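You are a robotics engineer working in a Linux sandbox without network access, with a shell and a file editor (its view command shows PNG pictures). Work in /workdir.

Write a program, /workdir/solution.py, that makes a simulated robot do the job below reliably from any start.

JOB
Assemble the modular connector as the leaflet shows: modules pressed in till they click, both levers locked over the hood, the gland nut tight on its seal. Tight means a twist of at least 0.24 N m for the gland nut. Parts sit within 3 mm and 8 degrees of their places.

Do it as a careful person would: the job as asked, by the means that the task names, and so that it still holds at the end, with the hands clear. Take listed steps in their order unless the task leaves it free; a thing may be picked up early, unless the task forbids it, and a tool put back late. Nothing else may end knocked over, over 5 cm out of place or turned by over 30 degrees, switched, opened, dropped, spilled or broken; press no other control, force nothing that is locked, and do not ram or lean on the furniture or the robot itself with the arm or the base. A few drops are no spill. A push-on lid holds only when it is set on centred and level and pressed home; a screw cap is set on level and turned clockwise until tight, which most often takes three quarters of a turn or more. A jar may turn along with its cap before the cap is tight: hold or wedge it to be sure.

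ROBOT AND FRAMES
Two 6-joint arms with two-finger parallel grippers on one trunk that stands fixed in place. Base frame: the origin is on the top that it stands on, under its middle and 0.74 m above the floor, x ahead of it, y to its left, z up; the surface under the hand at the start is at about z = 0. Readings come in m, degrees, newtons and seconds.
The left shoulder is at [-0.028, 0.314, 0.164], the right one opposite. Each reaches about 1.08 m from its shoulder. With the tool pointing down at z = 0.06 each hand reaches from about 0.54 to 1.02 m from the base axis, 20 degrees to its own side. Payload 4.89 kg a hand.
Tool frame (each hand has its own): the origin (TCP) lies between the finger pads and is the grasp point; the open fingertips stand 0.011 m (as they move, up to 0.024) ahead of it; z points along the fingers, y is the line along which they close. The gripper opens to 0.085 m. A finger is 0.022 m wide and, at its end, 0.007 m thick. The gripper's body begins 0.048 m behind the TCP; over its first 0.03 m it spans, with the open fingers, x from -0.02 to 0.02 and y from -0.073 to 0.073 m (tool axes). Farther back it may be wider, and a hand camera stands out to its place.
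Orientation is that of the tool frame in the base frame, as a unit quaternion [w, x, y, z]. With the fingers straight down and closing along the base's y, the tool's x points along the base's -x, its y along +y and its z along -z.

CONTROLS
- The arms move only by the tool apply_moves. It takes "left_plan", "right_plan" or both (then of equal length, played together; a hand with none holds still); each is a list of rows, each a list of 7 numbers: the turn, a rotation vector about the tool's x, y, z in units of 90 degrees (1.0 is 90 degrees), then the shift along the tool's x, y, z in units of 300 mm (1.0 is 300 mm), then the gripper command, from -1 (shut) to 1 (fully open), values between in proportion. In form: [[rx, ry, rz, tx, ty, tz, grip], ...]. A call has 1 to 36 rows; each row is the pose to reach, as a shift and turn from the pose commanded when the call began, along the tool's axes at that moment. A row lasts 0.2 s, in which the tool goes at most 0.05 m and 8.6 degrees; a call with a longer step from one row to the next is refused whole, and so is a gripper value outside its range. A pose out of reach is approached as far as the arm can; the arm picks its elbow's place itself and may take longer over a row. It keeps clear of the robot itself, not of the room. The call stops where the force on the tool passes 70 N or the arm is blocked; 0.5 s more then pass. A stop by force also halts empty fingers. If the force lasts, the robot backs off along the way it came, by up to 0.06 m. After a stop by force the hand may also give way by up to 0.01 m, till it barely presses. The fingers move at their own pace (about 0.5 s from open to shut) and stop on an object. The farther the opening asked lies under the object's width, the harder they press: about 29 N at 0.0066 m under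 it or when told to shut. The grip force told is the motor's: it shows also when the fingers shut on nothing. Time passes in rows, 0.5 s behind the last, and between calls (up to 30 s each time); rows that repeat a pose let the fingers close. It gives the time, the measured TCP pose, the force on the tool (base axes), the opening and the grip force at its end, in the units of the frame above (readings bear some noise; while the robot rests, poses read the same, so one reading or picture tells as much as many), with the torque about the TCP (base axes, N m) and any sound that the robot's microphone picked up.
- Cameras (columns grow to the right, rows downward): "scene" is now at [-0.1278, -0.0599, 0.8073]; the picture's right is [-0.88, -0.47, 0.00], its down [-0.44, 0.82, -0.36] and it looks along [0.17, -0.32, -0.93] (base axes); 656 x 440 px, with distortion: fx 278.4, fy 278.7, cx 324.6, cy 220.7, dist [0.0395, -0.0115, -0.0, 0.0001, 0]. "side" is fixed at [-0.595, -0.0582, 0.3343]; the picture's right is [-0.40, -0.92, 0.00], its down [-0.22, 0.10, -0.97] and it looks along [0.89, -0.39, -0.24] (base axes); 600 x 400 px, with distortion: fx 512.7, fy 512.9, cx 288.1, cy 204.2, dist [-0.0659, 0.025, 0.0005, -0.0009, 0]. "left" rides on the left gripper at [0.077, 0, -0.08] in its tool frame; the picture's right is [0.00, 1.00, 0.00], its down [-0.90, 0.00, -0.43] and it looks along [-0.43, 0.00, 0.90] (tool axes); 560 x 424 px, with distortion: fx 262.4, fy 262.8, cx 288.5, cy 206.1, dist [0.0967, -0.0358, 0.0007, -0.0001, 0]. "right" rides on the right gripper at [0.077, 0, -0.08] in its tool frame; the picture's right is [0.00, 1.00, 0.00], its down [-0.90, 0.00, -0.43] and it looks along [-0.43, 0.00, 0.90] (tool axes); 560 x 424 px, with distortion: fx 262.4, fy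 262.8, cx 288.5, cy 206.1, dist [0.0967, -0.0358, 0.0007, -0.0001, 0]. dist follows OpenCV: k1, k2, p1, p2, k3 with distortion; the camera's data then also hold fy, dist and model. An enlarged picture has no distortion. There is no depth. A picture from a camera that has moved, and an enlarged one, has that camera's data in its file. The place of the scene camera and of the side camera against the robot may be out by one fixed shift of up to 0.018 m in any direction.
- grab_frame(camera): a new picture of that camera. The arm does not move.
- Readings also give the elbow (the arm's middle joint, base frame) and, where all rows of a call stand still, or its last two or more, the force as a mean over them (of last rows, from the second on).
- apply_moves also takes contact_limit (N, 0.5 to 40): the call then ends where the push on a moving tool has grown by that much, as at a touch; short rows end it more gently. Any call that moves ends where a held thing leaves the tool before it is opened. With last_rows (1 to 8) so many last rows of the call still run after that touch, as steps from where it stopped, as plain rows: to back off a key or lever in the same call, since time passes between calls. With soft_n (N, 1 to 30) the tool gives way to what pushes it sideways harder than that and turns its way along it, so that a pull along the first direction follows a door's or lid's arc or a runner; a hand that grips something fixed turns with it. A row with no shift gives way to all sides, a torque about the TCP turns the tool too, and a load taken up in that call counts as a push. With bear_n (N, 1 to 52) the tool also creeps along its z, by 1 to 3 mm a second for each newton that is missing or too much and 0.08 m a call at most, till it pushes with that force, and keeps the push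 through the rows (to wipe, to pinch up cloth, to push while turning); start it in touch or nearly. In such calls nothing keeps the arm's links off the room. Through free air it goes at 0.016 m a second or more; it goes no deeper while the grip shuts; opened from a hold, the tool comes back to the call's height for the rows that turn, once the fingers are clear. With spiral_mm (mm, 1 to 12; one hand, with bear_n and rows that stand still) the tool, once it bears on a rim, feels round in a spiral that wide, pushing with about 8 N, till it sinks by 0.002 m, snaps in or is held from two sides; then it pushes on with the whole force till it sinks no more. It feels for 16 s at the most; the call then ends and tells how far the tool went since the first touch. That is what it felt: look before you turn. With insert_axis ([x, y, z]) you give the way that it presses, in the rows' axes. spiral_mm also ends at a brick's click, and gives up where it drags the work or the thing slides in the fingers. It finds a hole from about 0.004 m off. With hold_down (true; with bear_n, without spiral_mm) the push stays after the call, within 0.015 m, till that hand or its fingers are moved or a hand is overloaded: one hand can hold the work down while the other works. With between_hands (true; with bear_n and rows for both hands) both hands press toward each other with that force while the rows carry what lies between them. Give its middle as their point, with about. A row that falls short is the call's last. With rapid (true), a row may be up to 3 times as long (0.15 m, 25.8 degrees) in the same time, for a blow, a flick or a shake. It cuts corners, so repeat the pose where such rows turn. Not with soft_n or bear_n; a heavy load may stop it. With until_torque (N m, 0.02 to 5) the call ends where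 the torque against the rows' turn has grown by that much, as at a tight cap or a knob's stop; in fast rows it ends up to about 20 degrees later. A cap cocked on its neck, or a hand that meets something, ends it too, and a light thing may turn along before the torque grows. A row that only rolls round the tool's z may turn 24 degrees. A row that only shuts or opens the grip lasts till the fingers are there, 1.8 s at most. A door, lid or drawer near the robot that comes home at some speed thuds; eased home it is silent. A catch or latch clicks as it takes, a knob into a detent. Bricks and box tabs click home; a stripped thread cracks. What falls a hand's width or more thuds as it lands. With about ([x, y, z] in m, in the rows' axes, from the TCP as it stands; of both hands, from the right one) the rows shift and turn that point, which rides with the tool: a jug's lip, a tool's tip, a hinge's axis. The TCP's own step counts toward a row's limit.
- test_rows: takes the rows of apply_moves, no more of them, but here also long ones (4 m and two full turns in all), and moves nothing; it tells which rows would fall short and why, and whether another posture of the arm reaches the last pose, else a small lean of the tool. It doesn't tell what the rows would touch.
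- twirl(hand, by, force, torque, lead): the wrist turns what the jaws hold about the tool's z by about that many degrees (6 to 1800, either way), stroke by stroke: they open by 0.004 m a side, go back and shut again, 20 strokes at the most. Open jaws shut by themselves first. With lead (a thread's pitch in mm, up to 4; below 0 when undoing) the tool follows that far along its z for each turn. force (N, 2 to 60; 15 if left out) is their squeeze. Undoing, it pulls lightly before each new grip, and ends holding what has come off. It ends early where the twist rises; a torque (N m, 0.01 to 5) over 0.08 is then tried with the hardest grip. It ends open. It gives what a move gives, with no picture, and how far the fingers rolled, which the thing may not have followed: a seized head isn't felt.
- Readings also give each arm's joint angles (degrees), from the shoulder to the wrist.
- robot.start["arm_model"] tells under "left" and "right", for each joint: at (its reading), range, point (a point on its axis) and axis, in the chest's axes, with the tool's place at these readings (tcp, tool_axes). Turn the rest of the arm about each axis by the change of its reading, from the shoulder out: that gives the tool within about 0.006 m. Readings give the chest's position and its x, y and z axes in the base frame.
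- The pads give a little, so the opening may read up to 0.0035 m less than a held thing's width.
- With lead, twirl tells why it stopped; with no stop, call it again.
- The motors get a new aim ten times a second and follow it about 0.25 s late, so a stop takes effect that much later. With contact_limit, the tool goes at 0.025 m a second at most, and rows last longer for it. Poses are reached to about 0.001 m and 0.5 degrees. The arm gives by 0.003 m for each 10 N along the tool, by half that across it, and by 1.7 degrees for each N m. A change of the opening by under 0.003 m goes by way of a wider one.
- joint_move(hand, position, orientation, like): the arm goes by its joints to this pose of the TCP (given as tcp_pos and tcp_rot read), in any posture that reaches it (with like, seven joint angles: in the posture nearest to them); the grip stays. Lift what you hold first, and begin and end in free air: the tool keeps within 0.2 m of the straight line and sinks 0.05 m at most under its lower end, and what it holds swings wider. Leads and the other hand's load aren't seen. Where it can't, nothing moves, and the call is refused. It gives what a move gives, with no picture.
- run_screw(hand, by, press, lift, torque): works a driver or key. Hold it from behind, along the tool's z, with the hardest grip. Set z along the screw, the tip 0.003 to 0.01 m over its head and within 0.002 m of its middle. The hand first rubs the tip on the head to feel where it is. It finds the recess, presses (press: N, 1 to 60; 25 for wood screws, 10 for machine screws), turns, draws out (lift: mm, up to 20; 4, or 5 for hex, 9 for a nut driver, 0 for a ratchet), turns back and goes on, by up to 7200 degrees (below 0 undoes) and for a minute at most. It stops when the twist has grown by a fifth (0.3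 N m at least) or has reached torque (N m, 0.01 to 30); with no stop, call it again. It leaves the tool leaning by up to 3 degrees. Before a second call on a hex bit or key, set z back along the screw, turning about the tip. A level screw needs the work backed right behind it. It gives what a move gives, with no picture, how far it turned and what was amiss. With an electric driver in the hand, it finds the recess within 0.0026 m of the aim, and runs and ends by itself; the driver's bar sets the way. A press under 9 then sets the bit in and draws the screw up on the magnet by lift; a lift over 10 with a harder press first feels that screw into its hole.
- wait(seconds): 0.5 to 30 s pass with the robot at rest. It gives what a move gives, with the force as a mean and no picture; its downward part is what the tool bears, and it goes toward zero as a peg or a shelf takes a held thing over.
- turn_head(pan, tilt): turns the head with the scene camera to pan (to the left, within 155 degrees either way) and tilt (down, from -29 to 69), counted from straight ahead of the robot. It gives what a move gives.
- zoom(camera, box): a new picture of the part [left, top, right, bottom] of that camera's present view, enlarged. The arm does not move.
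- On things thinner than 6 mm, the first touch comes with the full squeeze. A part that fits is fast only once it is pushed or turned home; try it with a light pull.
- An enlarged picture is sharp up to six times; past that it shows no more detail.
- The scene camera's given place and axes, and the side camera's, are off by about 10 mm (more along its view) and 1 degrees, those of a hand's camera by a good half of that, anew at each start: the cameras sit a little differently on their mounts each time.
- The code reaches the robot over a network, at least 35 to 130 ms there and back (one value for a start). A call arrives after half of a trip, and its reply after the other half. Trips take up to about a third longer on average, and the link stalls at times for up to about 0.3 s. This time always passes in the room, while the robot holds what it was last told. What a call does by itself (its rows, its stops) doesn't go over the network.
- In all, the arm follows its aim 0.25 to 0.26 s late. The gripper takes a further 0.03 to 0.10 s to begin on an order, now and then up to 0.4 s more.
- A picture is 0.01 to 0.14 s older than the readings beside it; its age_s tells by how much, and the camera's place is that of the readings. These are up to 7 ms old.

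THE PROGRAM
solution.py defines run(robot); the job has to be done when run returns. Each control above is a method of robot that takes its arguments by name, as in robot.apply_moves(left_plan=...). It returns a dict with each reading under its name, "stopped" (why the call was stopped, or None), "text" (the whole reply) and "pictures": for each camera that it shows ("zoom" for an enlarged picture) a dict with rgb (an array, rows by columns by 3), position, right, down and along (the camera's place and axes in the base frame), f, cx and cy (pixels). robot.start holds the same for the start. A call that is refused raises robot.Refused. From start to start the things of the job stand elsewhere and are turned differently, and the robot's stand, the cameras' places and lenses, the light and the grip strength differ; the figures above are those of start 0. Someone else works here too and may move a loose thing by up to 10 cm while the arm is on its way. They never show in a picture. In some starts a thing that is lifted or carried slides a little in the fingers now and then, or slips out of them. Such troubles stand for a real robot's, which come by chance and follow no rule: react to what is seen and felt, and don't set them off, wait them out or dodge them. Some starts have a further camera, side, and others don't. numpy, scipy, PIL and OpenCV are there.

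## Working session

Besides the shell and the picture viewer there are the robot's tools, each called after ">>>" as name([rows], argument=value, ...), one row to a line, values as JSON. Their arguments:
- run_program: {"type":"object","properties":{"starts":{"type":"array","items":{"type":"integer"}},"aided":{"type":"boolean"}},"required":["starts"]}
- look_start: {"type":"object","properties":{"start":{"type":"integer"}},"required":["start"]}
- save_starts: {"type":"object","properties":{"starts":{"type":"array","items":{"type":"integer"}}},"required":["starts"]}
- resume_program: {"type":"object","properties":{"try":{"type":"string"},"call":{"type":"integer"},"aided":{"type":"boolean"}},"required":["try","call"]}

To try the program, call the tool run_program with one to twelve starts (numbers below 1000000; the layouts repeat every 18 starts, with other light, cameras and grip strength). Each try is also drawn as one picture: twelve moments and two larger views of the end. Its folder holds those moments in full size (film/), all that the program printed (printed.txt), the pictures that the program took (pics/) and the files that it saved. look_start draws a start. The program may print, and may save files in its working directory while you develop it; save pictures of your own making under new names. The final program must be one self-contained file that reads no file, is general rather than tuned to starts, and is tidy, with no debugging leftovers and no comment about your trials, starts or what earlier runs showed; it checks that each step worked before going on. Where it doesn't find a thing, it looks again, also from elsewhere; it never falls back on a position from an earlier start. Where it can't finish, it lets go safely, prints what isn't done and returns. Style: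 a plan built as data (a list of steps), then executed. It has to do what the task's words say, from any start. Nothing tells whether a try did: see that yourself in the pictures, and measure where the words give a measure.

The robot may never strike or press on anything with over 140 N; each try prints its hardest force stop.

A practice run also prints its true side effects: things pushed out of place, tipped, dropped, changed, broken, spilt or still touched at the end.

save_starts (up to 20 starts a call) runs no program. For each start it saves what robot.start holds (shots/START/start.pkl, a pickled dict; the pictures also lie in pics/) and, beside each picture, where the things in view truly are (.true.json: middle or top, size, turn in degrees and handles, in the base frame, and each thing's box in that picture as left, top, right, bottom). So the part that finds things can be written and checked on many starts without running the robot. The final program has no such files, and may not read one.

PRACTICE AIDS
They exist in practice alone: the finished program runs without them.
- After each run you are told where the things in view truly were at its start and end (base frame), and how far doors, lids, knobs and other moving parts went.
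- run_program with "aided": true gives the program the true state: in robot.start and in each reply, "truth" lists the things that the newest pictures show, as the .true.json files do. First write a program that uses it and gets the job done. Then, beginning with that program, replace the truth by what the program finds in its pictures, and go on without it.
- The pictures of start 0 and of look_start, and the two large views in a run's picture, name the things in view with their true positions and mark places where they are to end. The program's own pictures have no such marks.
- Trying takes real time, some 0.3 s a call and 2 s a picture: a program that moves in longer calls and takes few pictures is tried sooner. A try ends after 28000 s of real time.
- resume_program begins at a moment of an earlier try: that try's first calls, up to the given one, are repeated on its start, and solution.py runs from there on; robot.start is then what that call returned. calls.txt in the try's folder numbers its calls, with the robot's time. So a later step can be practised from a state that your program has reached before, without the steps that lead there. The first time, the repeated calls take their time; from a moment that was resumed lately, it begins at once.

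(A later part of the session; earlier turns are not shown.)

>>> run_program(starts=[510,511,512,513,514,515,516,517])

```text
start 510: the program ran to its end; ended at 755 s after 304 calls; force stops 0; side effects: none; picture: runs/040_start510/film.png
truly, at the start (base frame, m): connector housing middle [0.16, 0.05, 0.024], turned 90.0 degrees; connector hood middle [0.086, 0.212, 0.037], turned -15.0 degrees; gland seal middle [0.074, 0.081, 0.011], turned -174.0 degrees; grey power module middle [0.268, 0.131, 0.021], turned 130.0 degrees; orange signal module middle [0.085, -0.266, 0.021], turned 105.0 degrees; green data module middle [-0.025, -0.157, 0.021], turned 144.0 degrees; blue air module middle [0.065, -0.061, 0.021], turned -139.0 degrees; gland nut middle [0.222, 0.222, 0.011], turned -132.0 degrees
truly, at the end (base frame, m): connector housing middle [0.16, 0.05, 0.024], turned 90.0 degrees; connector hood middle [0.16, 0.05, 0.077], turned -91.0 degrees; gland seal middle [0.16, 0.05, 0.111], turned 48.0 degrees; grey power module middle [0.16, 0.023, 0.045], turned 90.0 degrees; orange signal module middle [0.16, 0.041, 0.045], turned 90.0 degrees; green data module middle [0.16, 0.059, 0.045], turned 90.0 degrees; blue air module middle [0.16, 0.077, 0.045], turned 90.0 degrees; gland nut middle [0.16, 0.05, 0.114], turned -62.0 degrees
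truly, parts that move: right locking lever turns from 0 (shut) to 50 (open) degrees: 50 at the start, -0 to 50 on the way, 0 at the end; left locking lever turns from 0 (shut) to 50 (open) degrees: 50 at the start, -0 to 50 on the way, 0 at the end
done: all things found
done: room to work on the housing
done: grey module upright and within reach
done: orange module upright and within reach
done: green module upright and within reach
done: blue module upright and within reach
done: hood upright and within reach
done: seal upright and within reach
done: nut upright and within reach
done: grey module clicked into its slot
done: orange module clicked into its slot
done: green module clicked into its slot
done: blue module clicked into its slot
setback: the right arm was held up: the fingers did not close squarely on the hood
done: hood on the housing
done: first lever locked
done: second lever locked
done: seal in the gland
done: gland nut tight
done: hands clear

start 511: the program ran to its end; ended at 862 s after 337 calls; force stops 0; side effects: none; picture: runs/040_start511/film.png
truly, at the start (base frame, m): connector housing middle [0.2, -0.313, 0.024], turned -34.0 degrees; connector hood middle [0.22, -0.542, 0.037], turned 132.0 degrees; gland seal middle [0.214, -0.147, 0.011], turned -131.0 degrees; grey power module middle [-0.155, -0.239, 0.021], turned 106.0 degrees; orange signal module middle [0.231, -0.188, 0.021], turned 93.0 degrees; green data module middle [0.15, -0.111, 0.021], turned -35.0 degrees; blue air module middle [0.045, -0.263, 0.021], turned 17.0 degrees; gland nut middle [0.357, -0.357, 0.011], turned 33.0 degrees; leaflet middle [0.428, -0.17, 0.133], turned -42.0 degrees
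truly, at the end (base frame, m): connector housing middle [0.2, -0.313, 0.024], turned -34.0 degrees; connector hood middle [0.2, -0.313, 0.077], turned 145.0 degrees; gland seal middle [0.2, -0.313, 0.111], turned 71.0 degrees; grey power module middle [0.177, -0.298, 0.045], turned 146.0 degrees; orange signal module middle [0.192, -0.308, 0.045], turned 146.0 degrees; green data module middle [0.207, -0.318, 0.045], turned 146.0 degrees; blue air module middle [0.222, -0.328, 0.045], turned -34.0 degrees; gland nut middle [0.2, -0.313, 0.114], turned 2.0 degrees
truly, parts that move: right locking lever turns from 0 (shut) to 50 (open) degrees: 50 at the start, -0 to 50 on the way, 0 at the end; left locking lever turns from 0 (shut) to 50 (open) degrees: 50 at the start, -0 to 50 on the way, 0 at the end
done: all things found
done: room to work on the housing
done: grey module upright and within reach
done: orange module upright and within reach
done: green module upright and within reach
done: blue module upright and within reach
done: hood upright and within reach
done: seal upright and within reach
done: nut upright and within reach
done: grey module clicked into its slot
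done: orange module clicked into its slot
done: green module clicked into its slot
done: blue module clicked into its slot
done: hood on the housing
done: first lever locked
done: second lever locked
done: seal in the gland
done: gland nut tight
done: hands clear

start 512: the program ran to its end; ended at 549 s after 252 calls; force stops 0; side effects: none; picture: runs/040_start512/film.png
truly, at the start (base frame, m): connector housing middle [0.183, 0.045, 0.024], turned 99.0 degrees; connector hood middle [0.034, 0.1, 0.037], turned -18.0 degrees; gland seal middle [0.105, 0.183, 0.011], turned 37.0 degrees; grey power module middle [0.353, -0.053, 0.021], turned -133.0 degrees; orange signal module middle [0.366, -0.164, 0.021], turned 56.0 degrees; green data module middle [0.252, -0.287, 0.021], turned 89.0 degrees; blue air module middle [0.336, 0.003, 0.021], turned 167.0 degrees; gland nut middle [0.38, 0.243, 0.011], turned -173.0 degrees
truly, at the end (base frame, m): connector housing middle [0.183, 0.045, 0.024], turned 99.0 degrees; connector hood middle [0.183, 0.045, 0.077], turned 98.0 degrees; gland seal middle [0.183, 0.045, 0.111], turned 3.0 degrees; grey power module middle [0.187, 0.018, 0.045], turned 99.0 degrees; orange signal module middle [0.184, 0.036, 0.045], turned 99.0 degrees; green data module middle [0.182, 0.054, 0.045], turned 99.0 degrees; blue air module middle [0.179, 0.072, 0.045], turned -81.0 degrees; gland nut middle [0.183, 0.045, 0.114], turned -112.0 degrees
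truly, parts that move: right locking lever turns from 0 (shut) to 50 (open) degrees: 50 at the start, -0 to 50 on the way, 0 at the end; left locking lever turns from 0 (shut) to 50 (open) degrees: 50 at the start, -0 to 50 on the way, 0 at the end
done: all things found
done: room to work on the housing
done: grey module upright and within reach
done: orange module upright and within reach
done: green module upright and within reach
done: blue module upright and within reach
done: hood upright and within reach
done: seal upright and within reach
done: nut upright and within reach
done: grey module clicked into its slot
done: orange module clicked into its slot
done: green module clicked into its slot
done: blue module clicked into its slot
done: hood on the housing
done: first lever locked
done: second lever locked
done: seal in the gland
done: gland nut tight
done: hands clear

start 513: the program ran to its end; ended at 1684 s after 508 calls; force stops 0; side effects: none; picture: runs/040_start513/film.png
truly, at the start (base frame, m): connector housing middle [0.231, -0.313, 0.024], turned -36.0 degrees; connector hood middle [0.389, -0.468, 0.037], turned 25.0 degrees; gland seal middle [0.301, -0.428, 0.011], turned -150.0 degrees; grey power module middle [-0.045, -0.281, 0.021], turned 36.0 degrees; orange signal module middle [0.114, -0.111, 0.021], turned 1.0 degrees; green data module middle [-0.053, -0.355, 0.007], turned -51.0 degrees; blue air module middle [0.116, 0.007, 0.021], turned -31.0 degrees; gland nut middle [0.157, -0.523, 0.011], turned -15.0 degrees; leaflet middle [0.355, -0.117, 0.133], turned -43.0 degrees; right locking lever middle [0.279, -0.348, 0.026], turned to 50.0 degrees (shut 0.0, open 50.0); left locking lever middle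 [0.183, -0.278, 0.026], turned to 50.0 degrees (shut 0.0, open 50.0)
truly, at the end (base frame, m): connector housing middle [0.231, -0.313, 0.024], turned -36.0 degrees; connector hood middle [0.069, 0.071, 0.023], turned -85.0 degrees; gland seal middle [0.301, -0.428, 0.011], turned -150.0 degrees; grey power module middle [0.209, -0.297, 0.045], turned -36.0 degrees; orange signal module middle [0.223, -0.308, 0.045], turned -36.0 degrees; green data module middle [0.238, -0.319, 0.045], turned -36.0 degrees; blue air module middle [0.253, -0.329, 0.045], turned 144.0 degrees; gland nut middle [0.181, 0.119, 0.011], turned 135.0 degrees
truly, parts that move: right locking lever turns from 0 (shut) to 50 (open) degrees: 50 at the start, 50 to 50 on the way, 50 at the end; left locking lever turns from 0 (shut) to 50 (open) degrees: 50 at the start, 50 to 50 on the way, 50 at the end
done: all things found
done: room to work on the housing
done: grey module upright and within reach
done: orange module upright and within reach
done: green module upright and within reach
done: blue module upright and within reach
done: hood upright and within reach
done: seal upright and within reach
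setback: the nut slipped out of the fingers
done: nut upright and within reach
done: grey module clicked into its slot
done: orange module clicked into its slot
done: green module clicked into its slot
done: blue module clicked into its slot
setback: the hood slipped out of the fingers
setback: there is no way to move the hood
setback: there is no way to move the hood
setback: there is no way to move the hood
setback: there is no way to move the hood
setback: there is no way to move the hood
setback: there is no way to move the hood
setback: there is no way to move the hood
setback: there is no way to move the hood
setback: there is no way to move the hood
setback: there is no way to move the hood
setback: there is no way to move the hood
setback: there is no way to move the hood
setback: there is no way to move the hood
NOT DONE: hood on the housing
NOT DONE: first lever locked
NOT DONE: second lever locked
NOT DONE: seal in the gland
NOT DONE: gland nut tight
NOT DONE: hands clear

start 514: the program ran to its end; ended at 866 s after 339 calls; force stops 0; side effects: none; picture: runs/040_start514/film.png
truly, at the start (base frame, m): connector housing middle [0.199, 0.314, 0.024], turned -129.0 degrees; connector hood middle [0.228, 0.168, 0.037], turned -150.0 degrees; gland seal middle [0.202, 0.022, 0.011], turned -53.0 degrees; grey power module middle [0.26, 0.475, 0.021], turned -147.0 degrees; orange signal module middle [0.471, 0.468, 0.021], turned 12.0 degrees; green data module middle [0.565, 0.464, 0.021], turned 118.0 degrees; blue air module middle [0.388, 0.232, 0.021], turned 13.0 degrees; gland nut middle [-0.035, 0.249, 0.011], turned 173.0 degrees; leaflet middle [0.4, 0.03, 0.133], turned -136.0 degrees; right locking lever middle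 [0.162, 0.268, 0.026], turned to 50.0 degrees (shut 0.0, open 50.0)
truly, at the end (base frame, m): connector housing middle [0.199, 0.314, 0.024], turned -129.0 degrees; connector hood middle [0.199, 0.314, 0.077], turned -130.0 degrees; gland seal middle [0.199, 0.315, 0.111], turned -38.0 degrees; grey power module middle [0.216, 0.335, 0.045], turned -129.0 degrees; orange signal module middle [0.205, 0.321, 0.045], turned -129.0 degrees; green data module middle [0.193, 0.307, 0.045], turned 51.0 degrees; blue air module middle [0.182, 0.293, 0.045], turned 51.0 degrees; gland nut middle [0.199, 0.314, 0.114], turned 115.0 degrees
truly, parts that move: right locking lever turns from 0 (shut) to 50 (open) degrees: 50 at the start, -0 to 50 on the way, 0 at the end; left locking lever turns from 0 (shut) to 50 (open) degrees: 50 at the start, 0 to 50 on the way, 0 at the end
done: all things found
done: room to work on the housing
done: grey module upright and within reach
done: orange module upright and within reach
done: green module upright and within reach
done: blue module upright and within reach
done: hood upright and within reach
done: seal upright and within reach
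done: nut upright and within reach
done: grey module clicked into its slot
done: orange module clicked into its slot
done: green module clicked into its slot
done: blue module clicked into its slot
done: hood on the housing
done: first lever locked
done: second lever locked
done: seal in the gland
done: gland nut tight
done: hands clear

start 515: the program ran to its end; ended at 951 s after 354 calls; force stops 0; side effects: none; picture: runs/040_start515/film.png
truly, at the start (base frame, m): connector housing middle [0.205, 0.29, 0.024], turned -135.0 degrees; connector hood middle [0.123, 0.089, 0.037], turned -134.0 degrees; gland seal middle [0.354, 0.309, 0.011], turned 5.0 degrees; grey power module middle [0.345, 0.61, 0.021], turned -92.0 degrees; orange signal module middle [0.437, 0.421, 0.007], turned -47.0 degrees; green data module middle [0.069, 0.297, 0.007], turned -115.0 degrees; blue air module middle [0.231, 0.446, 0.021], turned 3.0 degrees; gland nut middle [0.247, 0.196, 0.011], turned 136.0 degrees; leaflet middle [0.414, 0.038, 0.133], turned -140.0 degrees; right locking lever middle [0.163, 0.248, 0.026], turned to 50.0 degrees (shut 0.0, open 50.0); left locking lever middle [0.247, 0.332, 0.026], turned to 50.0 degrees (shut 0.0, open 50.0)
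truly, at the end (base frame, m): connector housing middle [0.205, 0.29, 0.024], turned -135.0 degrees; connector hood middle [0.205, 0.29, 0.077], turned -136.0 degrees; gland seal middle [0.204, 0.29, 0.111], turned -173.0 degrees; grey power module middle [0.224, 0.309, 0.045], turned -135.0 degrees; orange signal module middle [0.211, 0.296, 0.045], turned 45.0 degrees; green data module middle [0.198, 0.283, 0.045], turned 45.0 degrees; blue air module middle [0.186, 0.271, 0.045], turned 45.0 degrees; gland nut middle [0.205, 0.29, 0.114], turned 15.0 degrees
truly, parts that move: right locking lever turns from 0 (shut) to 50 (open) degrees: 50 at the start, -0 to 50 on the way, 0 at the end; left locking lever turns from 0 (shut) to 50 (open) degrees: 50 at the start, 0 to 50 on the way, 0 at the end
done: all things found
done: room to work on the housing
done: grey module upright and within reach
done: orange module upright and within reach
done: green module upright and within reach
done: blue module upright and within reach
done: hood upright and within reach
done: seal upright and within reach
done: nut upright and within reach
setback: the grey module slipped out of the fingers
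done: grey module clicked into its slot
done: orange module clicked into its slot
done: green module clicked into its slot
done: blue module clicked into its slot
done: hood on the housing
done: first lever locked
done: second lever locked
done: seal in the gland
done: gland nut tight
done: hands clear

start 516: the program ran to its end; ended at 583 s after 258 calls; force stops 0; side effects: none; picture: runs/040_start516/film.png
truly, at the start (base frame, m): connector housing middle [0.159, 0.055, 0.024], turned 93.0 degrees; connector hood middle [0.024, 0.23, 0.037], turned -82.0 degrees; gland seal middle [0.283, 0.169, 0.011], turned -109.0 degrees; grey power module middle [0.07, -0.092, 0.021], turned 45.0 degrees; orange signal module middle [0.267, -0.165, 0.007], turned -166.0 degrees; green data module middle [0.366, -0.025, 0.021], turned -33.0 degrees; blue air module middle [0.179, -0.131, 0.029], turned 116.0 degrees; gland nut middle [0.27, -0.009, 0.011], turned 17.0 degrees; module board middle [0.195, -0.17, 0.009], turned 91.0 degrees
truly, at the end (base frame, m): connector housing middle [0.159, 0.055, 0.024], turned 93.0 degrees; connector hood middle [0.159, 0.055, 0.077], turned 92.0 degrees; gland seal middle [0.159, 0.055, 0.111], turned 79.0 degrees; grey power module middle [0.16, 0.028, 0.045], turned -87.0 degrees; orange signal module middle [0.159, 0.046, 0.045], turned -87.0 degrees; green data module middle [0.158, 0.064, 0.045], turned -87.0 degrees; blue air module middle [0.158, 0.082, 0.045], turned -87.0 degrees; gland nut middle [0.159, 0.055, 0.114], turned 8.0 degrees
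truly, parts that move: right locking lever turns from 0 (shut) to 50 (open) degrees: 50 at the start, -0 to 50 on the way, 0 at the end; left locking lever turns from 0 (shut) to 50 (open) degrees: 50 at the start, -0 to 50 on the way, 0 at the end
done: all things found
done: room to work on the housing
done: grey module upright and within reach
done: orange module upright and within reach
done: green module upright and within reach
done: blue module upright and within reach
done: hood upright and within reach
done: seal upright and within reach
done: nut upright and within reach
done: grey module clicked into its slot
done: orange module clicked into its slot
done: green module clicked into its slot
done: blue module clicked into its slot
done: hood on the housing
done: first lever locked
done: second lever locked
done: seal in the gland
done: gland nut tight
done: hands clear

start 517: the program ran to its end; ended at 940 s after 349 calls; force stops 0; side effects: none; picture: runs/040_start517/film.png
truly, at the start (base frame, m): connector housing middle [0.215, 0.271, 0.024], turned -147.0 degrees; connector hood middle [-0.001, 0.264, 0.037], turned -40.0 degrees; gland seal middle [0.185, 0.087, 0.011], turned 125.0 degrees; grey power module middle [0.36, 0.312, 0.021], turned 33.0 degrees; orange signal module middle [0.441, 0.422, 0.007], turned 69.0 degrees; green data module middle [0.316, 0.496, 0.021], turned -88.0 degrees; blue air module middle [0.346, 0.589, 0.021], turned 27.0 degrees; gland nut middle [0.082, 0.116, 0.011], turned -108.0 degrees; leaflet middle [0.389, 0.069, 0.133], turned -135.0 degrees; module board middle [0.38, 0.453, 0.009], turned -135.0 degrees; left locking lever middle [0.265, 0.304, 0.026], turned to 50.0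 degrees (shut 0.0, open 50.0); right locking lever middle [0.166, 0.238, 0.026], turned to 50.0 degrees (shut 0.0, open 50.0)
truly, at the end (base frame, m): connector housing middle [0.215, 0.271, 0.024], turned -147.0 degrees; connector hood middle [0.215, 0.271, 0.077], turned -147.0 degrees; gland seal middle [0.215, 0.271, 0.111], turned 80.0 degrees; grey power module middle [0.238, 0.286, 0.045], turned 34.0 degrees; orange signal module middle [0.223, 0.276, 0.045], turned 33.0 degrees; green data module middle [0.208, 0.266, 0.045], turned -147.0 degrees; blue air module middle [0.193, 0.256, 0.045], turned 33.0 degrees; gland nut middle [0.215, 0.271, 0.114], turned 5.0 degrees
truly, parts that move: left locking lever turns from 0 (shut) to 50 (open) degrees: 50 at the start, -0 to 50 on the way, 0 at the end; right locking lever turns from 0 (shut) to 50 (open) degrees: 50 at the start, -0 to 50 on the way, 0 at the end
done: all things found
done: room to work on the housing
done: grey module upright and within reach
done: orange module upright and within reach
done: green module upright and within reach
done: blue module upright and within reach
done: hood upright and within reach
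done: seal upright and within reach
done: nut upright and within reach
done: grey module clicked into its slot
done: orange module clicked into its slot
done: green module clicked into its slot
done: blue module clicked into its slot
done: hood on the housing
done: first lever locked
done: second lever locked
done: seal in the gland
done: gland nut tight
done: hands clear
```

```bash
cd /workdir; ls; ls runs | tail -22; cat runs/040_start513/printed.txt; wc -l src/*.py
```

```text
__pycache__
build.sh
dev
drops.sh
pics
runs
shots
solution.py
src
start0
tmp
038_start406
038_start407
038_start408
038_start423
039_start500
039_start501
039_start502
039_start503
039_start504
039_start505
039_start506
039_start507
039_start508
039_start509
040_start510
040_start511
040_start512
040_start513
040_start514
040_start515
040_start516
040_start517
done: all things found
done: room to work on the housing
done: grey module upright and within reach
done: orange module upright and within reach
done: green module upright and within reach
done: blue module upright and within reach
done: hood upright and within reach
done: seal upright and within reach
setback: the nut slipped out of the fingers
done: nut upright and within reach
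done: grey module clicked into its slot
done: orange module clicked into its slot
done: green module clicked into its slot
done: blue module clicked into its slot
setback: the hood slipped out of the fingers
setback: there is no way to move the hood
setback: there is no way to move the hood
setback: there is no way to move the hood
setback: there is no way to move the hood
setback: there is no way to move the hood
setback: there is no way to move the hood
setback: there is no way to move the hood
setback: there is no way to move the hood
setback: there is no way to move the hood
setback: there is no way to move the hood
setback: there is no way to move the hood
setback: there is no way to move the hood
setback: there is no way to move the hood
NOT DONE: hood on the housing
NOT DONE: first lever locked
NOT DONE: second lever locked
NOT DONE: seal in the gland
NOT DONE: gland nut tight
NOT DONE: hands clear
   87 src/00_head.py
  179 src/10_space.py
  182 src/20_things.py
  272 src/30_arm.py
  307 src/40_vision.py
   99 src/50_looking.py
  275 src/55_finding.py
  267 src/60_handling.py
  261 src/70_steps.py
   95 src/90_run.py
 2024 total
```

View /workdir/runs/040_start513/film.png

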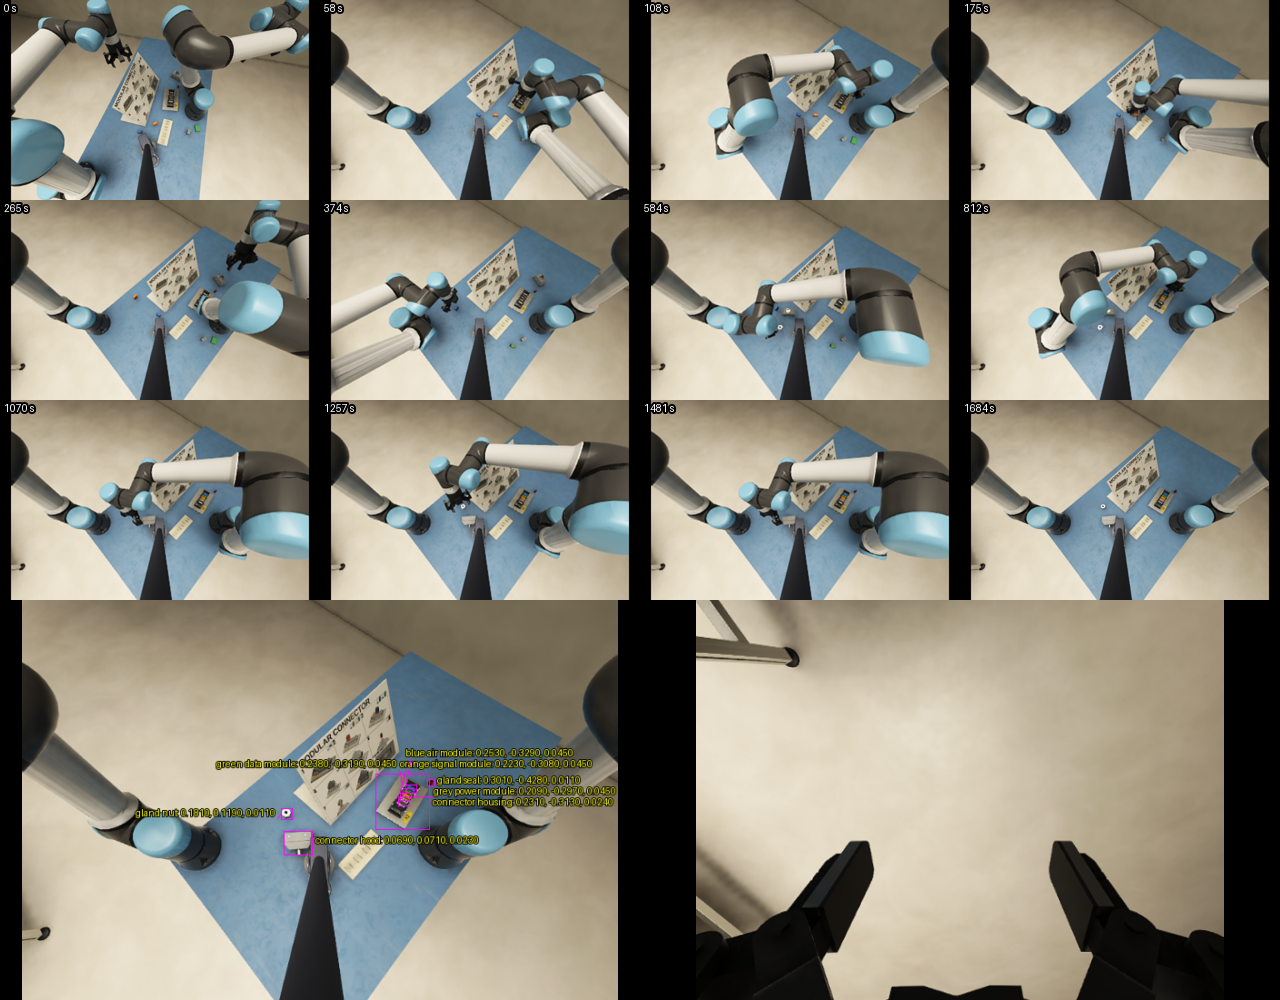

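```bash
cd /workdir; cat tmp/zs.py; ls runs/039_start502/pics | grep png | tr '\n' ' ' | head -c 6000; echo; cat runs/039_start502/printed.txt
```

```text
import sys,glob,json,cv2,numpy as np,os
run,a,b,cols,w=sys.argv[1],*map(int,sys.argv[2:6]); minf=float(sys.argv[6]) if len(sys.argv)>6 else 0
ims=[]
for n in range(a,b):
    p='/workdir/runs/%s/pics/%03d_zoom'%(run,n)
    if not os.path.exists(p+'.png'): continue
    j=json.load(open(p+'.json'))
    if j['position'][2]>0.7 or j['f']<minf: continue
    im=cv2.imread(p+'.png'); im=cv2.resize(im,(w,w*3//4),interpolation=cv2.INTER_AREA)
    cv2.putText(im,str(n),(2,12),0,.45,(0,255,255),1); ims.append(im)
while len(ims)%cols: ims.append(ims[0]*0)
cv2.imwrite('a.jpg',np.vstack([np.hstack(ims[i:i+cols]) for i in range(0,len(ims),cols)]),[1,90]); print(len(ims))
000_left.png 000_right.png 000_scene.png 000_side.png 010_zoom.png 011_zoom.png 012_zoom.png 013_zoom.png 017_zoom.png 020_zoom.png 024_zoom.png 027_zoom.png 029_zoom.png 037_zoom.png 039_zoom.png 043_zoom.png 046_zoom.png 050_zoom.png 056_zoom.png 061_zoom.png 068_zoom.png 075_zoom.png 079_zoom.png 088_zoom.png 091_zoom.png 097_zoom.png 099_zoom.png 106_zoom.png 114_zoom.png 115_zoom.png 124_zoom.png 126_zoom.png 132_zoom.png 139_zoom.png 140_zoom.png 152_zoom.png 155_zoom.png 158_zoom.png 164_zoom.png 165_zoom.png 179_zoom.png 181_zoom.png 189_zoom.png 190_zoom.png 203_zoom.png 206_zoom.png 212_zoom.png 213_zoom.png 227_zoom.png 229_zoom.png 235_zoom.png 236_zoom.png 250_zoom.png 252_zoom.png 260_zoom.png 261_zoom.png 268_zoom.png 276_zoom.png 284_zoom.png 293_zoom.png 295_zoom.png 302_zoom.png 303_zoom.png 311_zoom.png 313_zoom.png 315_zoom.png 321_zoom.png 322_zoom.png 
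done: all things found
done: room to work on the housing
done: grey module upright and within reach
done: orange module upright and within reach
done: green module upright and within reach
done: blue module upright and within reach
done: hood upright and within reach
done: seal upright and within reach
done: nut upright and within reach
done: grey module clicked into its slot
done: orange module clicked into its slot
done: green module clicked into its slot
done: blue module clicked into its slot
done: hood on the housing
done: first lever locked
done: second lever locked
done: seal in the gland
done: gland nut tight
done: hands clear
```

```bash
cd /workdir; cat src/00_head.py src/10_space.py src/20_things.py
```

```text
"""Assemble the modular connector: four modules, hood, two levers, gland seal, gland nut.

Lengths are in metres unless a table says mm, angles in degrees, poses are 4x4 matrices.
"""
import itertools
from dataclasses import dataclass, field, replace
from functools import cache, cached_property

import cv2
import numpy as np
from scipy.spatial import ConvexHull, KDTree
from scipy.spatial.transform import Rotation

MM = 0.001
X, Y, Z = np.eye(3)


class Setback(Exception):
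    """A step did not work out; it may be tried again."""


# ---------------------------------------------------------------- poses

def shift(x=0.0, y=0.0, z=0.0):
    offset = np.stack(np.broadcast_arrays(x, y, z), -1)
    pose = np.tile(np.eye(4), offset.shape[:-1] + (1, 1))
    pose[..., :3, 3] = offset
    return pose


def turn(axis, degrees=1.0):
    vector = np.radians(np.asarray(degrees, float)[..., None] * axis)
    pose = np.tile(np.eye(4), vector.shape[:-1] + (1, 1))
    pose[..., :3, :3] = Rotation.from_rotvec(vector.reshape(-1, 3)).as_matrix().reshape(vector.shape + (3,))
    return pose


def nudge(step):
    """The pose of a small step: three shifts in mm and a rotation vector in degrees."""
    step = np.asarray(step, float)
    pose = turn(step[..., 3:])
    pose[..., :3, 3] = step[..., :3] * MM
    return pose


def inv(pose):
    return np.linalg.inv(pose)


def carry(pose, points):
    """Points of a frame, expressed in the frame that its pose is given in."""
    return points @ np.swapaxes(pose[..., :3, :3], -1, -2) + pose[..., None, :3, 3]


def norm(vectors):
    return np.linalg.norm(vectors, axis=-1)


def unit(vectors):
    return vectors / np.maximum(norm(vectors), 1e-12)[..., None]


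def rotvec(pose):
    return np.degrees(Rotation.from_matrix(pose[..., :3, :3]).as_rotvec())


def gap(a, b):
    """Distance and angle between two poses."""
    step = inv(a) @ b
    return norm(step[..., :3, 3]), norm(rotvec(step))


def blend(a, b, share):
    """Poses on the straight way from a to b."""
    step = inv(a) @ b
    return a @ nudge(np.multiply.outer(share, np.r_[step[:3, 3] / MM, rotvec(step)]))


def tilt_of(pose):
    return np.degrees(np.arccos(np.clip(pose[..., 2, 2], -1, 1)))


def yaw_of(pose):
    return np.degrees(np.arctan2(pose[..., 1, 0], pose[..., 0, 0]))


DOWN = turn(Y, 180)


# ---------------------------------------------------------------- solids and the robot's shape

AMPLE = 0.05
BEVELS = unit(np.array([d for d in itertools.product((-1, 0, 1), repeat=3) if any(d)]))


@dataclass
class Solid:
    """A convex body: its corners, and planes around it as outward normal and offset."""
    corners: np.ndarray
    planes: np.ndarray

    def at(self, pose, pad=0.0):
        """The solid at a pose, grown sideways by the pad."""
        planes = self.planes @ inv(pose)
        planes[:, 3] -= pad * norm(planes[:, :2])
        return Solid(carry(pose, self.corners), planes)

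    def distance(self, points):
        return (self.planes[:, :3] @ points.T + self.planes[:, 3:]).max(0)

    def hides(self, points, eye):
        """Whether the solid stands between each point and the eye."""
        over = points @ self.planes[:, :3].T + self.planes[:, 3] + 0.3 * MM
        rate = (eye - points) @ self.planes[:, :3].T + 1e-12
        cross = -over / rate
        return np.where(rate < 0, cross, 0).max(-1).clip(0) < np.where(rate > 0, cross, 1).min(-1).clip(None, 1)


def solid(*outlines):
    corners = np.vstack(outlines)
    normals = np.unique(np.vstack([ConvexHull(corners).equations[:, :3], BEVELS]).round(5), axis=0)
    return Solid(corners, np.c_[normals, -(corners @ normals.T).max(0)])


def slab(x0, x1, y0, y1, *heights):
    """The corners of a rectangle at each height, given in mm."""
    return np.array([(x, y, z) for z in heights for x, y in ((x0, y0), (x1, y0), (x1, y1), (x0, y1))]) * MM


def ring(radius, *heights, sides=24):
    """The corners of a regular polygon at each height, given in mm."""
    angles = (np.arange(sides) + 0.5) * 2 * np.pi / sides
    return np.array([(radius * np.cos(a), radius * np.sin(a), z) for z in heights for a in angles]) * MM


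def beads(start, end, radius, count):
    """Spheres in a row, given in mm: one line of x, y, z, radius for each."""
    return np.c_[np.linspace(start, end, count), np.full(count, radius)] * MM


def clearance(solids, centres, radii=0.0):
    """The least distance from a set of spheres to any of the solids, up to AMPLE."""
    points = centres.reshape(-1, 3)
    x, y, z = points.T.copy()
    sizes = np.broadcast_to(radii, centres.shape[:-1]).ravel()
    distances = sizes + AMPLE
    for body in solids:
        low, high = body.corners.min(0), body.corners.max(0)
        outside = np.max([low[0] - x, x - high[0], low[1] - y, y - high[1], low[2] - z, z - high[2]], 0)
        near = np.flatnonzero(outside < distances + 0.01)
        distances[near] = np.minimum(distances[near], body.distance(points[near]))
    return (distances - sizes).reshape(centres.shape[:-1]).min(-1)


def joined(groups):
    """Several groups of spheres, each as centres and radii, as one."""
    return np.concatenate([c for c, _ in groups], -2), np.concatenate([r for _, r in groups])


def spacing(centres, radii, other_centres, other_radii):
    """The least distance between two sets of spheres."""
    def lifted(points, order):
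        columns = [(points ** 2).sum(-1, keepdims=True), np.ones_like(points[..., :1])][::order]
        return np.concatenate([points * (1 if order > 0 else -2), *columns], -1, dtype=np.float32)

    distances = np.sqrt(abs(lifted(centres, 1) @ np.swapaxes(lifted(other_centres, -1), -1, -2)))
    distances -= np.add.outer(radii, other_radii, dtype=np.float32)
    return distances.min((-1, -2))


MAST = [solid(ring(48, 0, 85)),
        solid(slab(-112, 79, -27, 27, 80, 116)),
        solid(ring(19, 100), ring(27, 250) - 0.031 * X, ring(27, 850) - 0.153 * X),
        solid(ring(100, 780, 950) - 0.15 * X)]

UPPER_ARM, FOREARM, WRIST_OFFSET, WRIST_LINK, TOOL_LENGTH = 0.425, 0.392, 0.134, 0.1, 0.242
LINK_SPHERES = [
    np.vstack([beads([0, 0, -150], [0, 0, -120], 76, 2), beads([0, 0, -80], [0, 0, 20], 64, 4),
               beads([0, 45, 0], [0, 160, 0], 63, 4)]),
    np.vstack([beads([0, 138, 50], [0, 138, 375], 60, 2), beads([0, 138, 100], [0, 138, 325], 48, 6),
               beads([0, 160, 425], [0, 10, 425], 63, 5)]),
    np.vstack([beads([0, 7, 55], [0, 7, 55], 50, 1), beads([0, 7, 105], [0, 7, 350], 42, 7)]),
    np.vstack([beads([0, -150, 0], [0, 20, 0], 44, 6), beads([-22, 0, 0], [60, 0, 0], 44, 3)]),
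    np.vstack([beads([0, 0, -262], [0, 0, -112], 43, 6), beads([0, 0, -100], [0, 0, -100], 40, 1),
               beads([80, -12, -90], [80, 12, -90], 22, 2), beads([55, 0, -108], [55, 0, -108], 12, 1),
               beads([-45, 0, -108], [-45, 0, -82], 20, 2)]),
]


def fingertip(width):
    """How far the fingertips stand ahead of the TCP at an opening."""
    return np.sqrt(0.0572 ** 2 - (width / 2 - 0.006) ** 2) - 0.0332


def finger_spheres(width):
    """Both fingers with their linkage, in the tool's frame."""
    finger = np.vstack(
        [beads([-10, y, -1], [10, y, -1], 1, 3) for y in (1, 6.5)]
        + [beads([-7, 4, z], [7, 4, z], 4.5, 2) for z in (-10, -19)]
        + [beads([-7, y, z], [7, y, z], 8, 2) for y, z in ((7, -29), (14, -39), (24, -50))]
        + [beads([-12, 7, -47], [12, 7, -47], 8, 2)])
    finger += [0, width / 2, fingertip(width), 0]
    knuckles = beads([-12, 20, -70], [12, 20, -70], 10, 2), beads([0, 56, -74], [0, 56, -74], 16, 1)
    finger = np.vstack([finger, *knuckles])
    return np.vstack([finger, finger * [1, -1, 1, 1]])


class Chain:
    """Kinematics of one arm, elbow up.

    A stance is the swing of the shoulder, the reach and the height of the wrist, and the
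    pitch, roll and spin of the tool. A straight line between stances is a smooth move.
    """

    def __init__(self, model, chest):
        self.base = np.add(chest, model["point"][0])
        self.side = np.sign(model["axis"][0][2])
        self.mirror = np.diag([1, self.side, 1, 1])
        self.root = shift(*self.base) @ self.mirror

    def stance(self, pose):
        wrist = inv(self.root) @ pose @ self.mirror @ shift(z=-TOOL_LENGTH)
        x, y, height = np.moveaxis(wrist[..., :3, 3], -1, 0)
        reach = np.sqrt(np.maximum(x ** 2 + y ** 2 - WRIST_OFFSET ** 2, 0))
        swing = (np.degrees(np.arctan2(y, x) - np.arctan2(WRIST_OFFSET, reach)) + 180) % 360 - 180
        wrist = turn(Z, -swing) @ wrist
        pitch = np.degrees(np.arctan2(-wrist[..., 0, 2], -wrist[..., 2, 2]))
        roll = np.degrees(np.arcsin(np.clip(wrist[..., 1, 2], -1, 1)))
        spin = yaw_of(DOWN @ turn(X, -roll) @ turn(Y, -pitch) @ wrist)
        return np.stack([swing, reach, height, pitch, roll, spin], -1)

    @staticmethod
    def bends(stance):
        """The angles of the shoulder and the elbow."""
        pitch = np.radians(stance[..., 3])
        out, up = stance[..., 1] - WRIST_LINK * np.cos(pitch), stance[..., 2] + WRIST_LINK * np.sin(pitch)
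        cosine = (out ** 2 + up ** 2 - UPPER_ARM ** 2 - FOREARM ** 2) / (2 * UPPER_ARM * FOREARM)
        elbow = np.arccos(np.clip(cosine, -1, 1))
        shoulder = np.arctan2(out, up) - np.arctan2(FOREARM * np.sin(elbow), UPPER_ARM + FOREARM * np.cos(elbow))
        return np.degrees(shoulder), np.degrees(elbow)

    def within_range(self, stance):
        """Inside the joints' limits and away from singular postures."""
        swing, reach, _, pitch, roll, spin = np.moveaxis(stance, -1, 0)
        shoulder, elbow = self.bends(stance)
        return ((abs(swing) < 166) & (reach > 0.1) & (abs(shoulder) < 88) & (elbow > 18) & (elbow < 158)
                & (abs(pitch) < 95) & (abs(roll) < 66) & (abs(spin) < 171))

    def frames(self, stance):
        """Poses of the shoulder, upper arm, forearm, wrist and tool."""
        swing, _, _, pitch, roll, spin = np.moveaxis(stance, -1, 0)
        lift, elbow = self.bends(stance)
        shoulder = self.root @ turn(Z, swing)
        upper = shoulder @ turn(Y, lift)
        fore = upper @ shift(z=UPPER_ARM) @ turn(Y, elbow)
        wrist = fore @ shift(0, WRIST_OFFSET, FOREARM) @ turn(Y, pitch - lift - elbow)
        tool = wrist @ shift(x=WRIST_LINK) @ turn(X, roll) @ DOWN @ turn(Z, spin) @ shift(z=TOOL_LENGTH)
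        return shoulder, upper, fore, wrist, tool @ self.mirror

    def pose(self, stance):
        return self.frames(stance)[-1]

    def links(self, stance):
        """Centres and radii of the spheres of each link."""
        return [(carry(frame, spheres[:, :3]), spheres[:, 3])
                for frame, spheres in zip(self.frames(stance), LINK_SPHERES)]


# ---------------------------------------------------------------- the things of the job

@dataclass
class Grip:
    """Two opposite faces to pinch: the turns that bring y across them, their distance and height."""
    yaw: float
    width: float
    height: float
    depth: float = 0.0
    roll: float = 0.0

    @property
    def frame(self):
        return shift(z=self.height) @ turn(Z, self.yaw) @ turn(X, self.roll)

    def hold(self, lean=0.0, depth=None):
        """The tool's pose in the part's frame, with the fingertips that deep past the pinch point."""
        depth = self.depth if depth is None else depth
        return self.frame @ turn(Y, lean) @ DOWN @ shift(z=depth - fingertip(self.width))


class Edges:
    """Points along the edges of convex solids and flat marks, each with the two faces that meet there."""

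    def __init__(self, solids, marks, interval, bevel=0.0, most=1000):
        lines = []
        for corners in solids:
            hull = ConvexHull(corners)
            for face, (triangle, neighbours) in enumerate(zip(hull.simplices, hull.neighbors)):
                lines += [(*corners[np.delete(triangle, k)], *hull.equations[[face, other], :3])
                          for k, other in enumerate(neighbours)
                          if other > face and hull.equations[face, :3] @ hull.equations[other, :3] < 0.999]
        for mark in marks:
            normal = unit(np.cross(mark[1] - mark[0], mark[2] - mark[1]))
            lines += [(a, b, normal, normal) for a, b in zip(mark, np.roll(mark, -1, 0))]
        samples = []
        for a, b, left, right in lines:
            count = max(1, round(norm(b - a) / interval))
            samples += [(a + (b - a) * (k + 0.7) / (count + 0.4), unit(b - a), left, right) for k in range(count)]
        points, self.along, self.left, self.right = np.swapaxes(samples[::len(samples) // most + 1], 0, 1)
        cosine = (self.left * self.right).sum(1)
        self.marked, self.sharp = cosine > 0.9999, cosine < 0.7
        self.bevel = np.where(self.marked, 0, bevel)[:, None]
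        self.points = points - self.bevel * (self.left + self.right) / (1 + cosine[:, None]).clip(0.5)

    def seen_from(self, eye):
        """The points, the way outward from each, and which are on the outline or on a crease in sight."""
        sight = eye - self.points
        left, right = (sight * self.left).sum(-1) > 0, (sight * self.right).sum(-1) > 0
        outward, middle = unit(np.cross(sight, self.along)), unit(self.left + self.right)
        outward *= np.sign((outward * middle).sum(-1, keepdims=True))
        points = self.points + self.bevel * np.where((left != right)[..., None], outward, middle)
        return points, outward, left != right, left & right & (self.sharp | self.marked)


@dataclass(eq=False)
class Shape:
    """A thing as it stands upright, with the origin under its middle."""
    solids: list
    marks: list = field(default_factory=list)     # flat outlines that show on it
    clutter: list = field(default_factory=list)   # room taken by details that are not modelled
    twins: np.ndarray = field(default_factory=lambda: shift()[None])   # turns that leave it the same
    rests: tuple = (shift(),)                     # the ways in which it can lie or be let go
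    grips: tuple = ()                             # the first one serves to fit it
    core: np.ndarray = None                       # points that show its colour; all through it if not given
    mirrors: np.ndarray = None                    # their normals, if it mirrors the table where it does not face up
    label: np.ndarray = ()                        # points on its yellow label
    bevel: float = 0.0

    def __post_init__(self):
        self.corners = np.vstack([body.corners for body in self.solids + self.clutter])
        self.centre = (self.corners.min(0) + self.corners.max(0)) / 2
        self.radius = norm(self.corners - self.centre).max()
        self.step = float(np.clip(self.radius / 12, 0.003, 0.024))
        outlines = [body.corners for body in self.solids]
        self.edges = Edges(outlines, self.marks, self.radius / 14, self.bevel)
        self.rough_edges = Edges(outlines, self.marks, self.radius / 4, self.bevel, most=100)
        self.hull_edges = Edges([np.vstack(outlines)], [], self.radius / 3)
        if self.core is None:
            shares = np.random.default_rng(0).dirichlet(np.full(len(outlines[0]), 1.5 / len(outlines[0])), 30)
            self.core = 0.9 * shares @ outlines[0] + 0.1 * outlines[0].mean(0)

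    def laid(self, pose):
        """The pose moved up or down so that the thing touches the table."""
        return shift(z=-carry(pose, self.corners)[..., 2].min(-1)) @ pose


HALF_TURNS = turn(Z, [0, 180])
TUMBLES = shift(), turn(Y, 90), turn(X, 90), turn(Y, 180)

HOUSING = Shape(
    solids=[solid(slab(-94.5, 94.5, -59.4, 59.4, 0, 9.2))],
    marks=[slab(-72.5, -27.5, -52.5, -37.5, 10.2), slab(-46.9, 46.9, -21.4, 21.4, 39.6)],
    clutter=[solid(slab(-77, 77, -29, 29, 10, 30)), solid(slab(-42, 42, -17.5, 17.5, 10, 47))]
    + [solid(slab(25, 72, 25, 29, 30), slab(48, 60, 25, 29, 54)).at(shift(y=y) @ half)
       for half, y in zip(HALF_TURNS[[0, 0, 1, 1]], (0, -0.054, 0, 0.054))],
    label=slab(-66, -34, -48, -42, 10))
PAGE = shift(0, -0.0965, 0.001) @ turn(X, 60.5)
LEAFLET = Shape(
    solids=[solid(slab(-210, 210, 0, 304, -1, 0)).at(PAGE), solid(slab(-210, 210, -94, 96.5, 0, 2))],
    marks=[carry(PAGE, slab(82, 192, 11, 81, 0))],
    clutter=[solid(slab(-209, 209, -93, 96, 2), slab(-209, 209, 52, 54, 260))],
    core=carry(PAGE, np.array([(x, y, 0) for x in range(-190, 191, 38) for y in (20, 70, 120)]) * MM))
BOARD = Shape(
    solids=[solid(slab(-88, 88, -34, 34, 0, 8))],
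    clutter=[solid(slab(-80, 80, -14, 14, 8, 18))],
    twins=HALF_TURNS)
MODULE = Shape(
    solids=[solid(slab(-7.3, 7.3, -15, 15, 0, 42))],
    twins=HALF_TURNS, rests=TUMBLES[:3], bevel=0.001,
    grips=(Grip(0, 0.030, 0.027, -0.002), Grip(90, 0.0146, 0.027, -0.002), Grip(0, 0.042, 0.021, roll=90)))
END_FOR_END = shift(z=0.042) @ DOWN
CONTACTS = {"grey": (3, [0], [-9, 0, 9]), "orange": (1.15, [-3, 3], range(-10, 11, 4)),      # radius, xs, ys in mm
            "green": (4.4, [0], [-7, 7]), "blue": (2.1, [0], [-9, 0, 9])}
CLOSE_UPS = {colour + " module": replace(MODULE, marks=[ring(radius, 42.2, sides=12) + (x * MM, y * MM, 0)
                                                        for x in xs for y in ys])
             for colour, (radius, xs, ys) in CONTACTS.items()}
HOOD = Shape(
    solids=[solid(slab(-47.4, 47.4, -21.5, 21.5, 0, 34.5), slab(-33.6, 33.6, -19.5, 19.5, 56)),
            solid(ring(17, 56, 60.5, sides=6)), solid(ring(12.4, 60.5, 74.1))],
    marks=[ring(9.2, 74.1)],
    clutter=[solid(slab(x - 4.5, x + 4.5, -27.5, 27.5, 5.5, 14.5)) for x in (-29, 29)],
    twins=HALF_TURNS, rests=(shift(), turn(X, 101), turn(Y, 25), turn(Y, 139)),
    grips=(Grip(0, 0.043, 0.030, 0.008), Grip(90, 0.0246, 0.067, 0.005)))
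SEAL = Shape(
    solids=[solid(ring(8, 0, 21))],
    marks=[ring(4.9, 21), ring(4.9, 0)[::-1]],
    twins=np.concatenate([end @ turn(Z, np.arange(0, 360, 15)) for end in (shift(), shift(z=0.021) @ DOWN)]),
    rests=TUMBLES[:2],
    grips=(Grip(0, 0.016, 0.014, 0.002), Grip(0, 0.021, 0.0105, roll=90)))
SIXTHS = turn(Z, np.arange(0, 360, 60))
NUT_FACES = [(shift(z=0.0226), 11), (DOWN, 12), *[(flat, 5) for flat in SIXTHS @ shift(0.015, 0, 0.007) @ turn(Y, 90)]]
NUT = Shape(
    solids=[solid(ring(17.3, 0, 14, sides=6)), solid(ring(14.6, 14, 22.6))],
    marks=[ring(6.4, 22.6), ring(12.5, 0)[::-1]],
    core=np.vstack([carry(face, ring(radius, 0, sides=12)) for face, radius in NUT_FACES]),
    mirrors=np.repeat([face[:3, 2] for face, _ in NUT_FACES], 12, 0),
    twins=SIXTHS, rests=(shift(), turn(Y, 90), turn(Y, 180)),
    grips=(Grip(90, 0.030, 0.009, 0.005), Grip(0, 0.034, 0.008, 0.004), Grip(0, 0.0226, 0.0113, roll=90)))


@dataclass(eq=False)
class Thing:
    name: str
    shape: Shape
    colour: str
    seats: np.ndarray = None    # its possible poses in the housing's frame
    rim: float = 0.0            # how high over its seat it begins to go in
    slack: float = 0.0          # how high over its seat it may stand when it is in but not pushed home
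    aside: float = 0.0          # how far off its middle it is held, to spare its neighbour
    pose: np.ndarray = None
    doubt: float = 0.0          # how far the pose may be out
    fitted: np.ndarray = None   # its pose in the housing's frame, once it is in
    whereabouts: np.ndarray = None
    left_at: list = field(default_factory=list)     # the poses in which it has been set down

    @property
    def centre(self):
        return carry(self.pose, self.shape.centre[None])[0]

    @property
    def close_up(self):
        """The thing as it looks from near by, where a module shows its contacts."""
        return replace(self, shape=CLOSE_UPS.get(self.name, self.shape))

    def solids(self):
        return [body.at(self.pose, self.doubt) for body in self.shape.solids + self.shape.clutter]


def things_of_the_job():
    """The slots a to d run from the labelled end of the housing, as the leaflet shows."""
    slots = {"grey": -0.027, "orange": -0.009, "green": 0.009, "blue": 0.027}
    modules = [Thing(colour + " module", MODULE, colour, shift(x, 0, 0.024)[None], 0.023, 0.019, aside=0.004)
               for colour, x in slots.items()]
    all_round = turn(Z, np.arange(0, 360, 30))
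    things = [Thing("leaflet", LEAFLET, "grey"), Thing("housing", HOUSING, "grey"), Thing("board", BOARD, "grey"),
              Thing("hood", HOOD, "grey", shift(z=0.040)[None], 0.026, 0.0055), *modules[::-1],
              Thing("seal", SEAL, "red", shift(z=0.101) @ all_round, 0.013, 0.009),
              Thing("nut", NUT, "grey", shift(z=0.107) @ all_round, 0.015, 0.0055)]
    return {thing.name: thing for thing in things}
```

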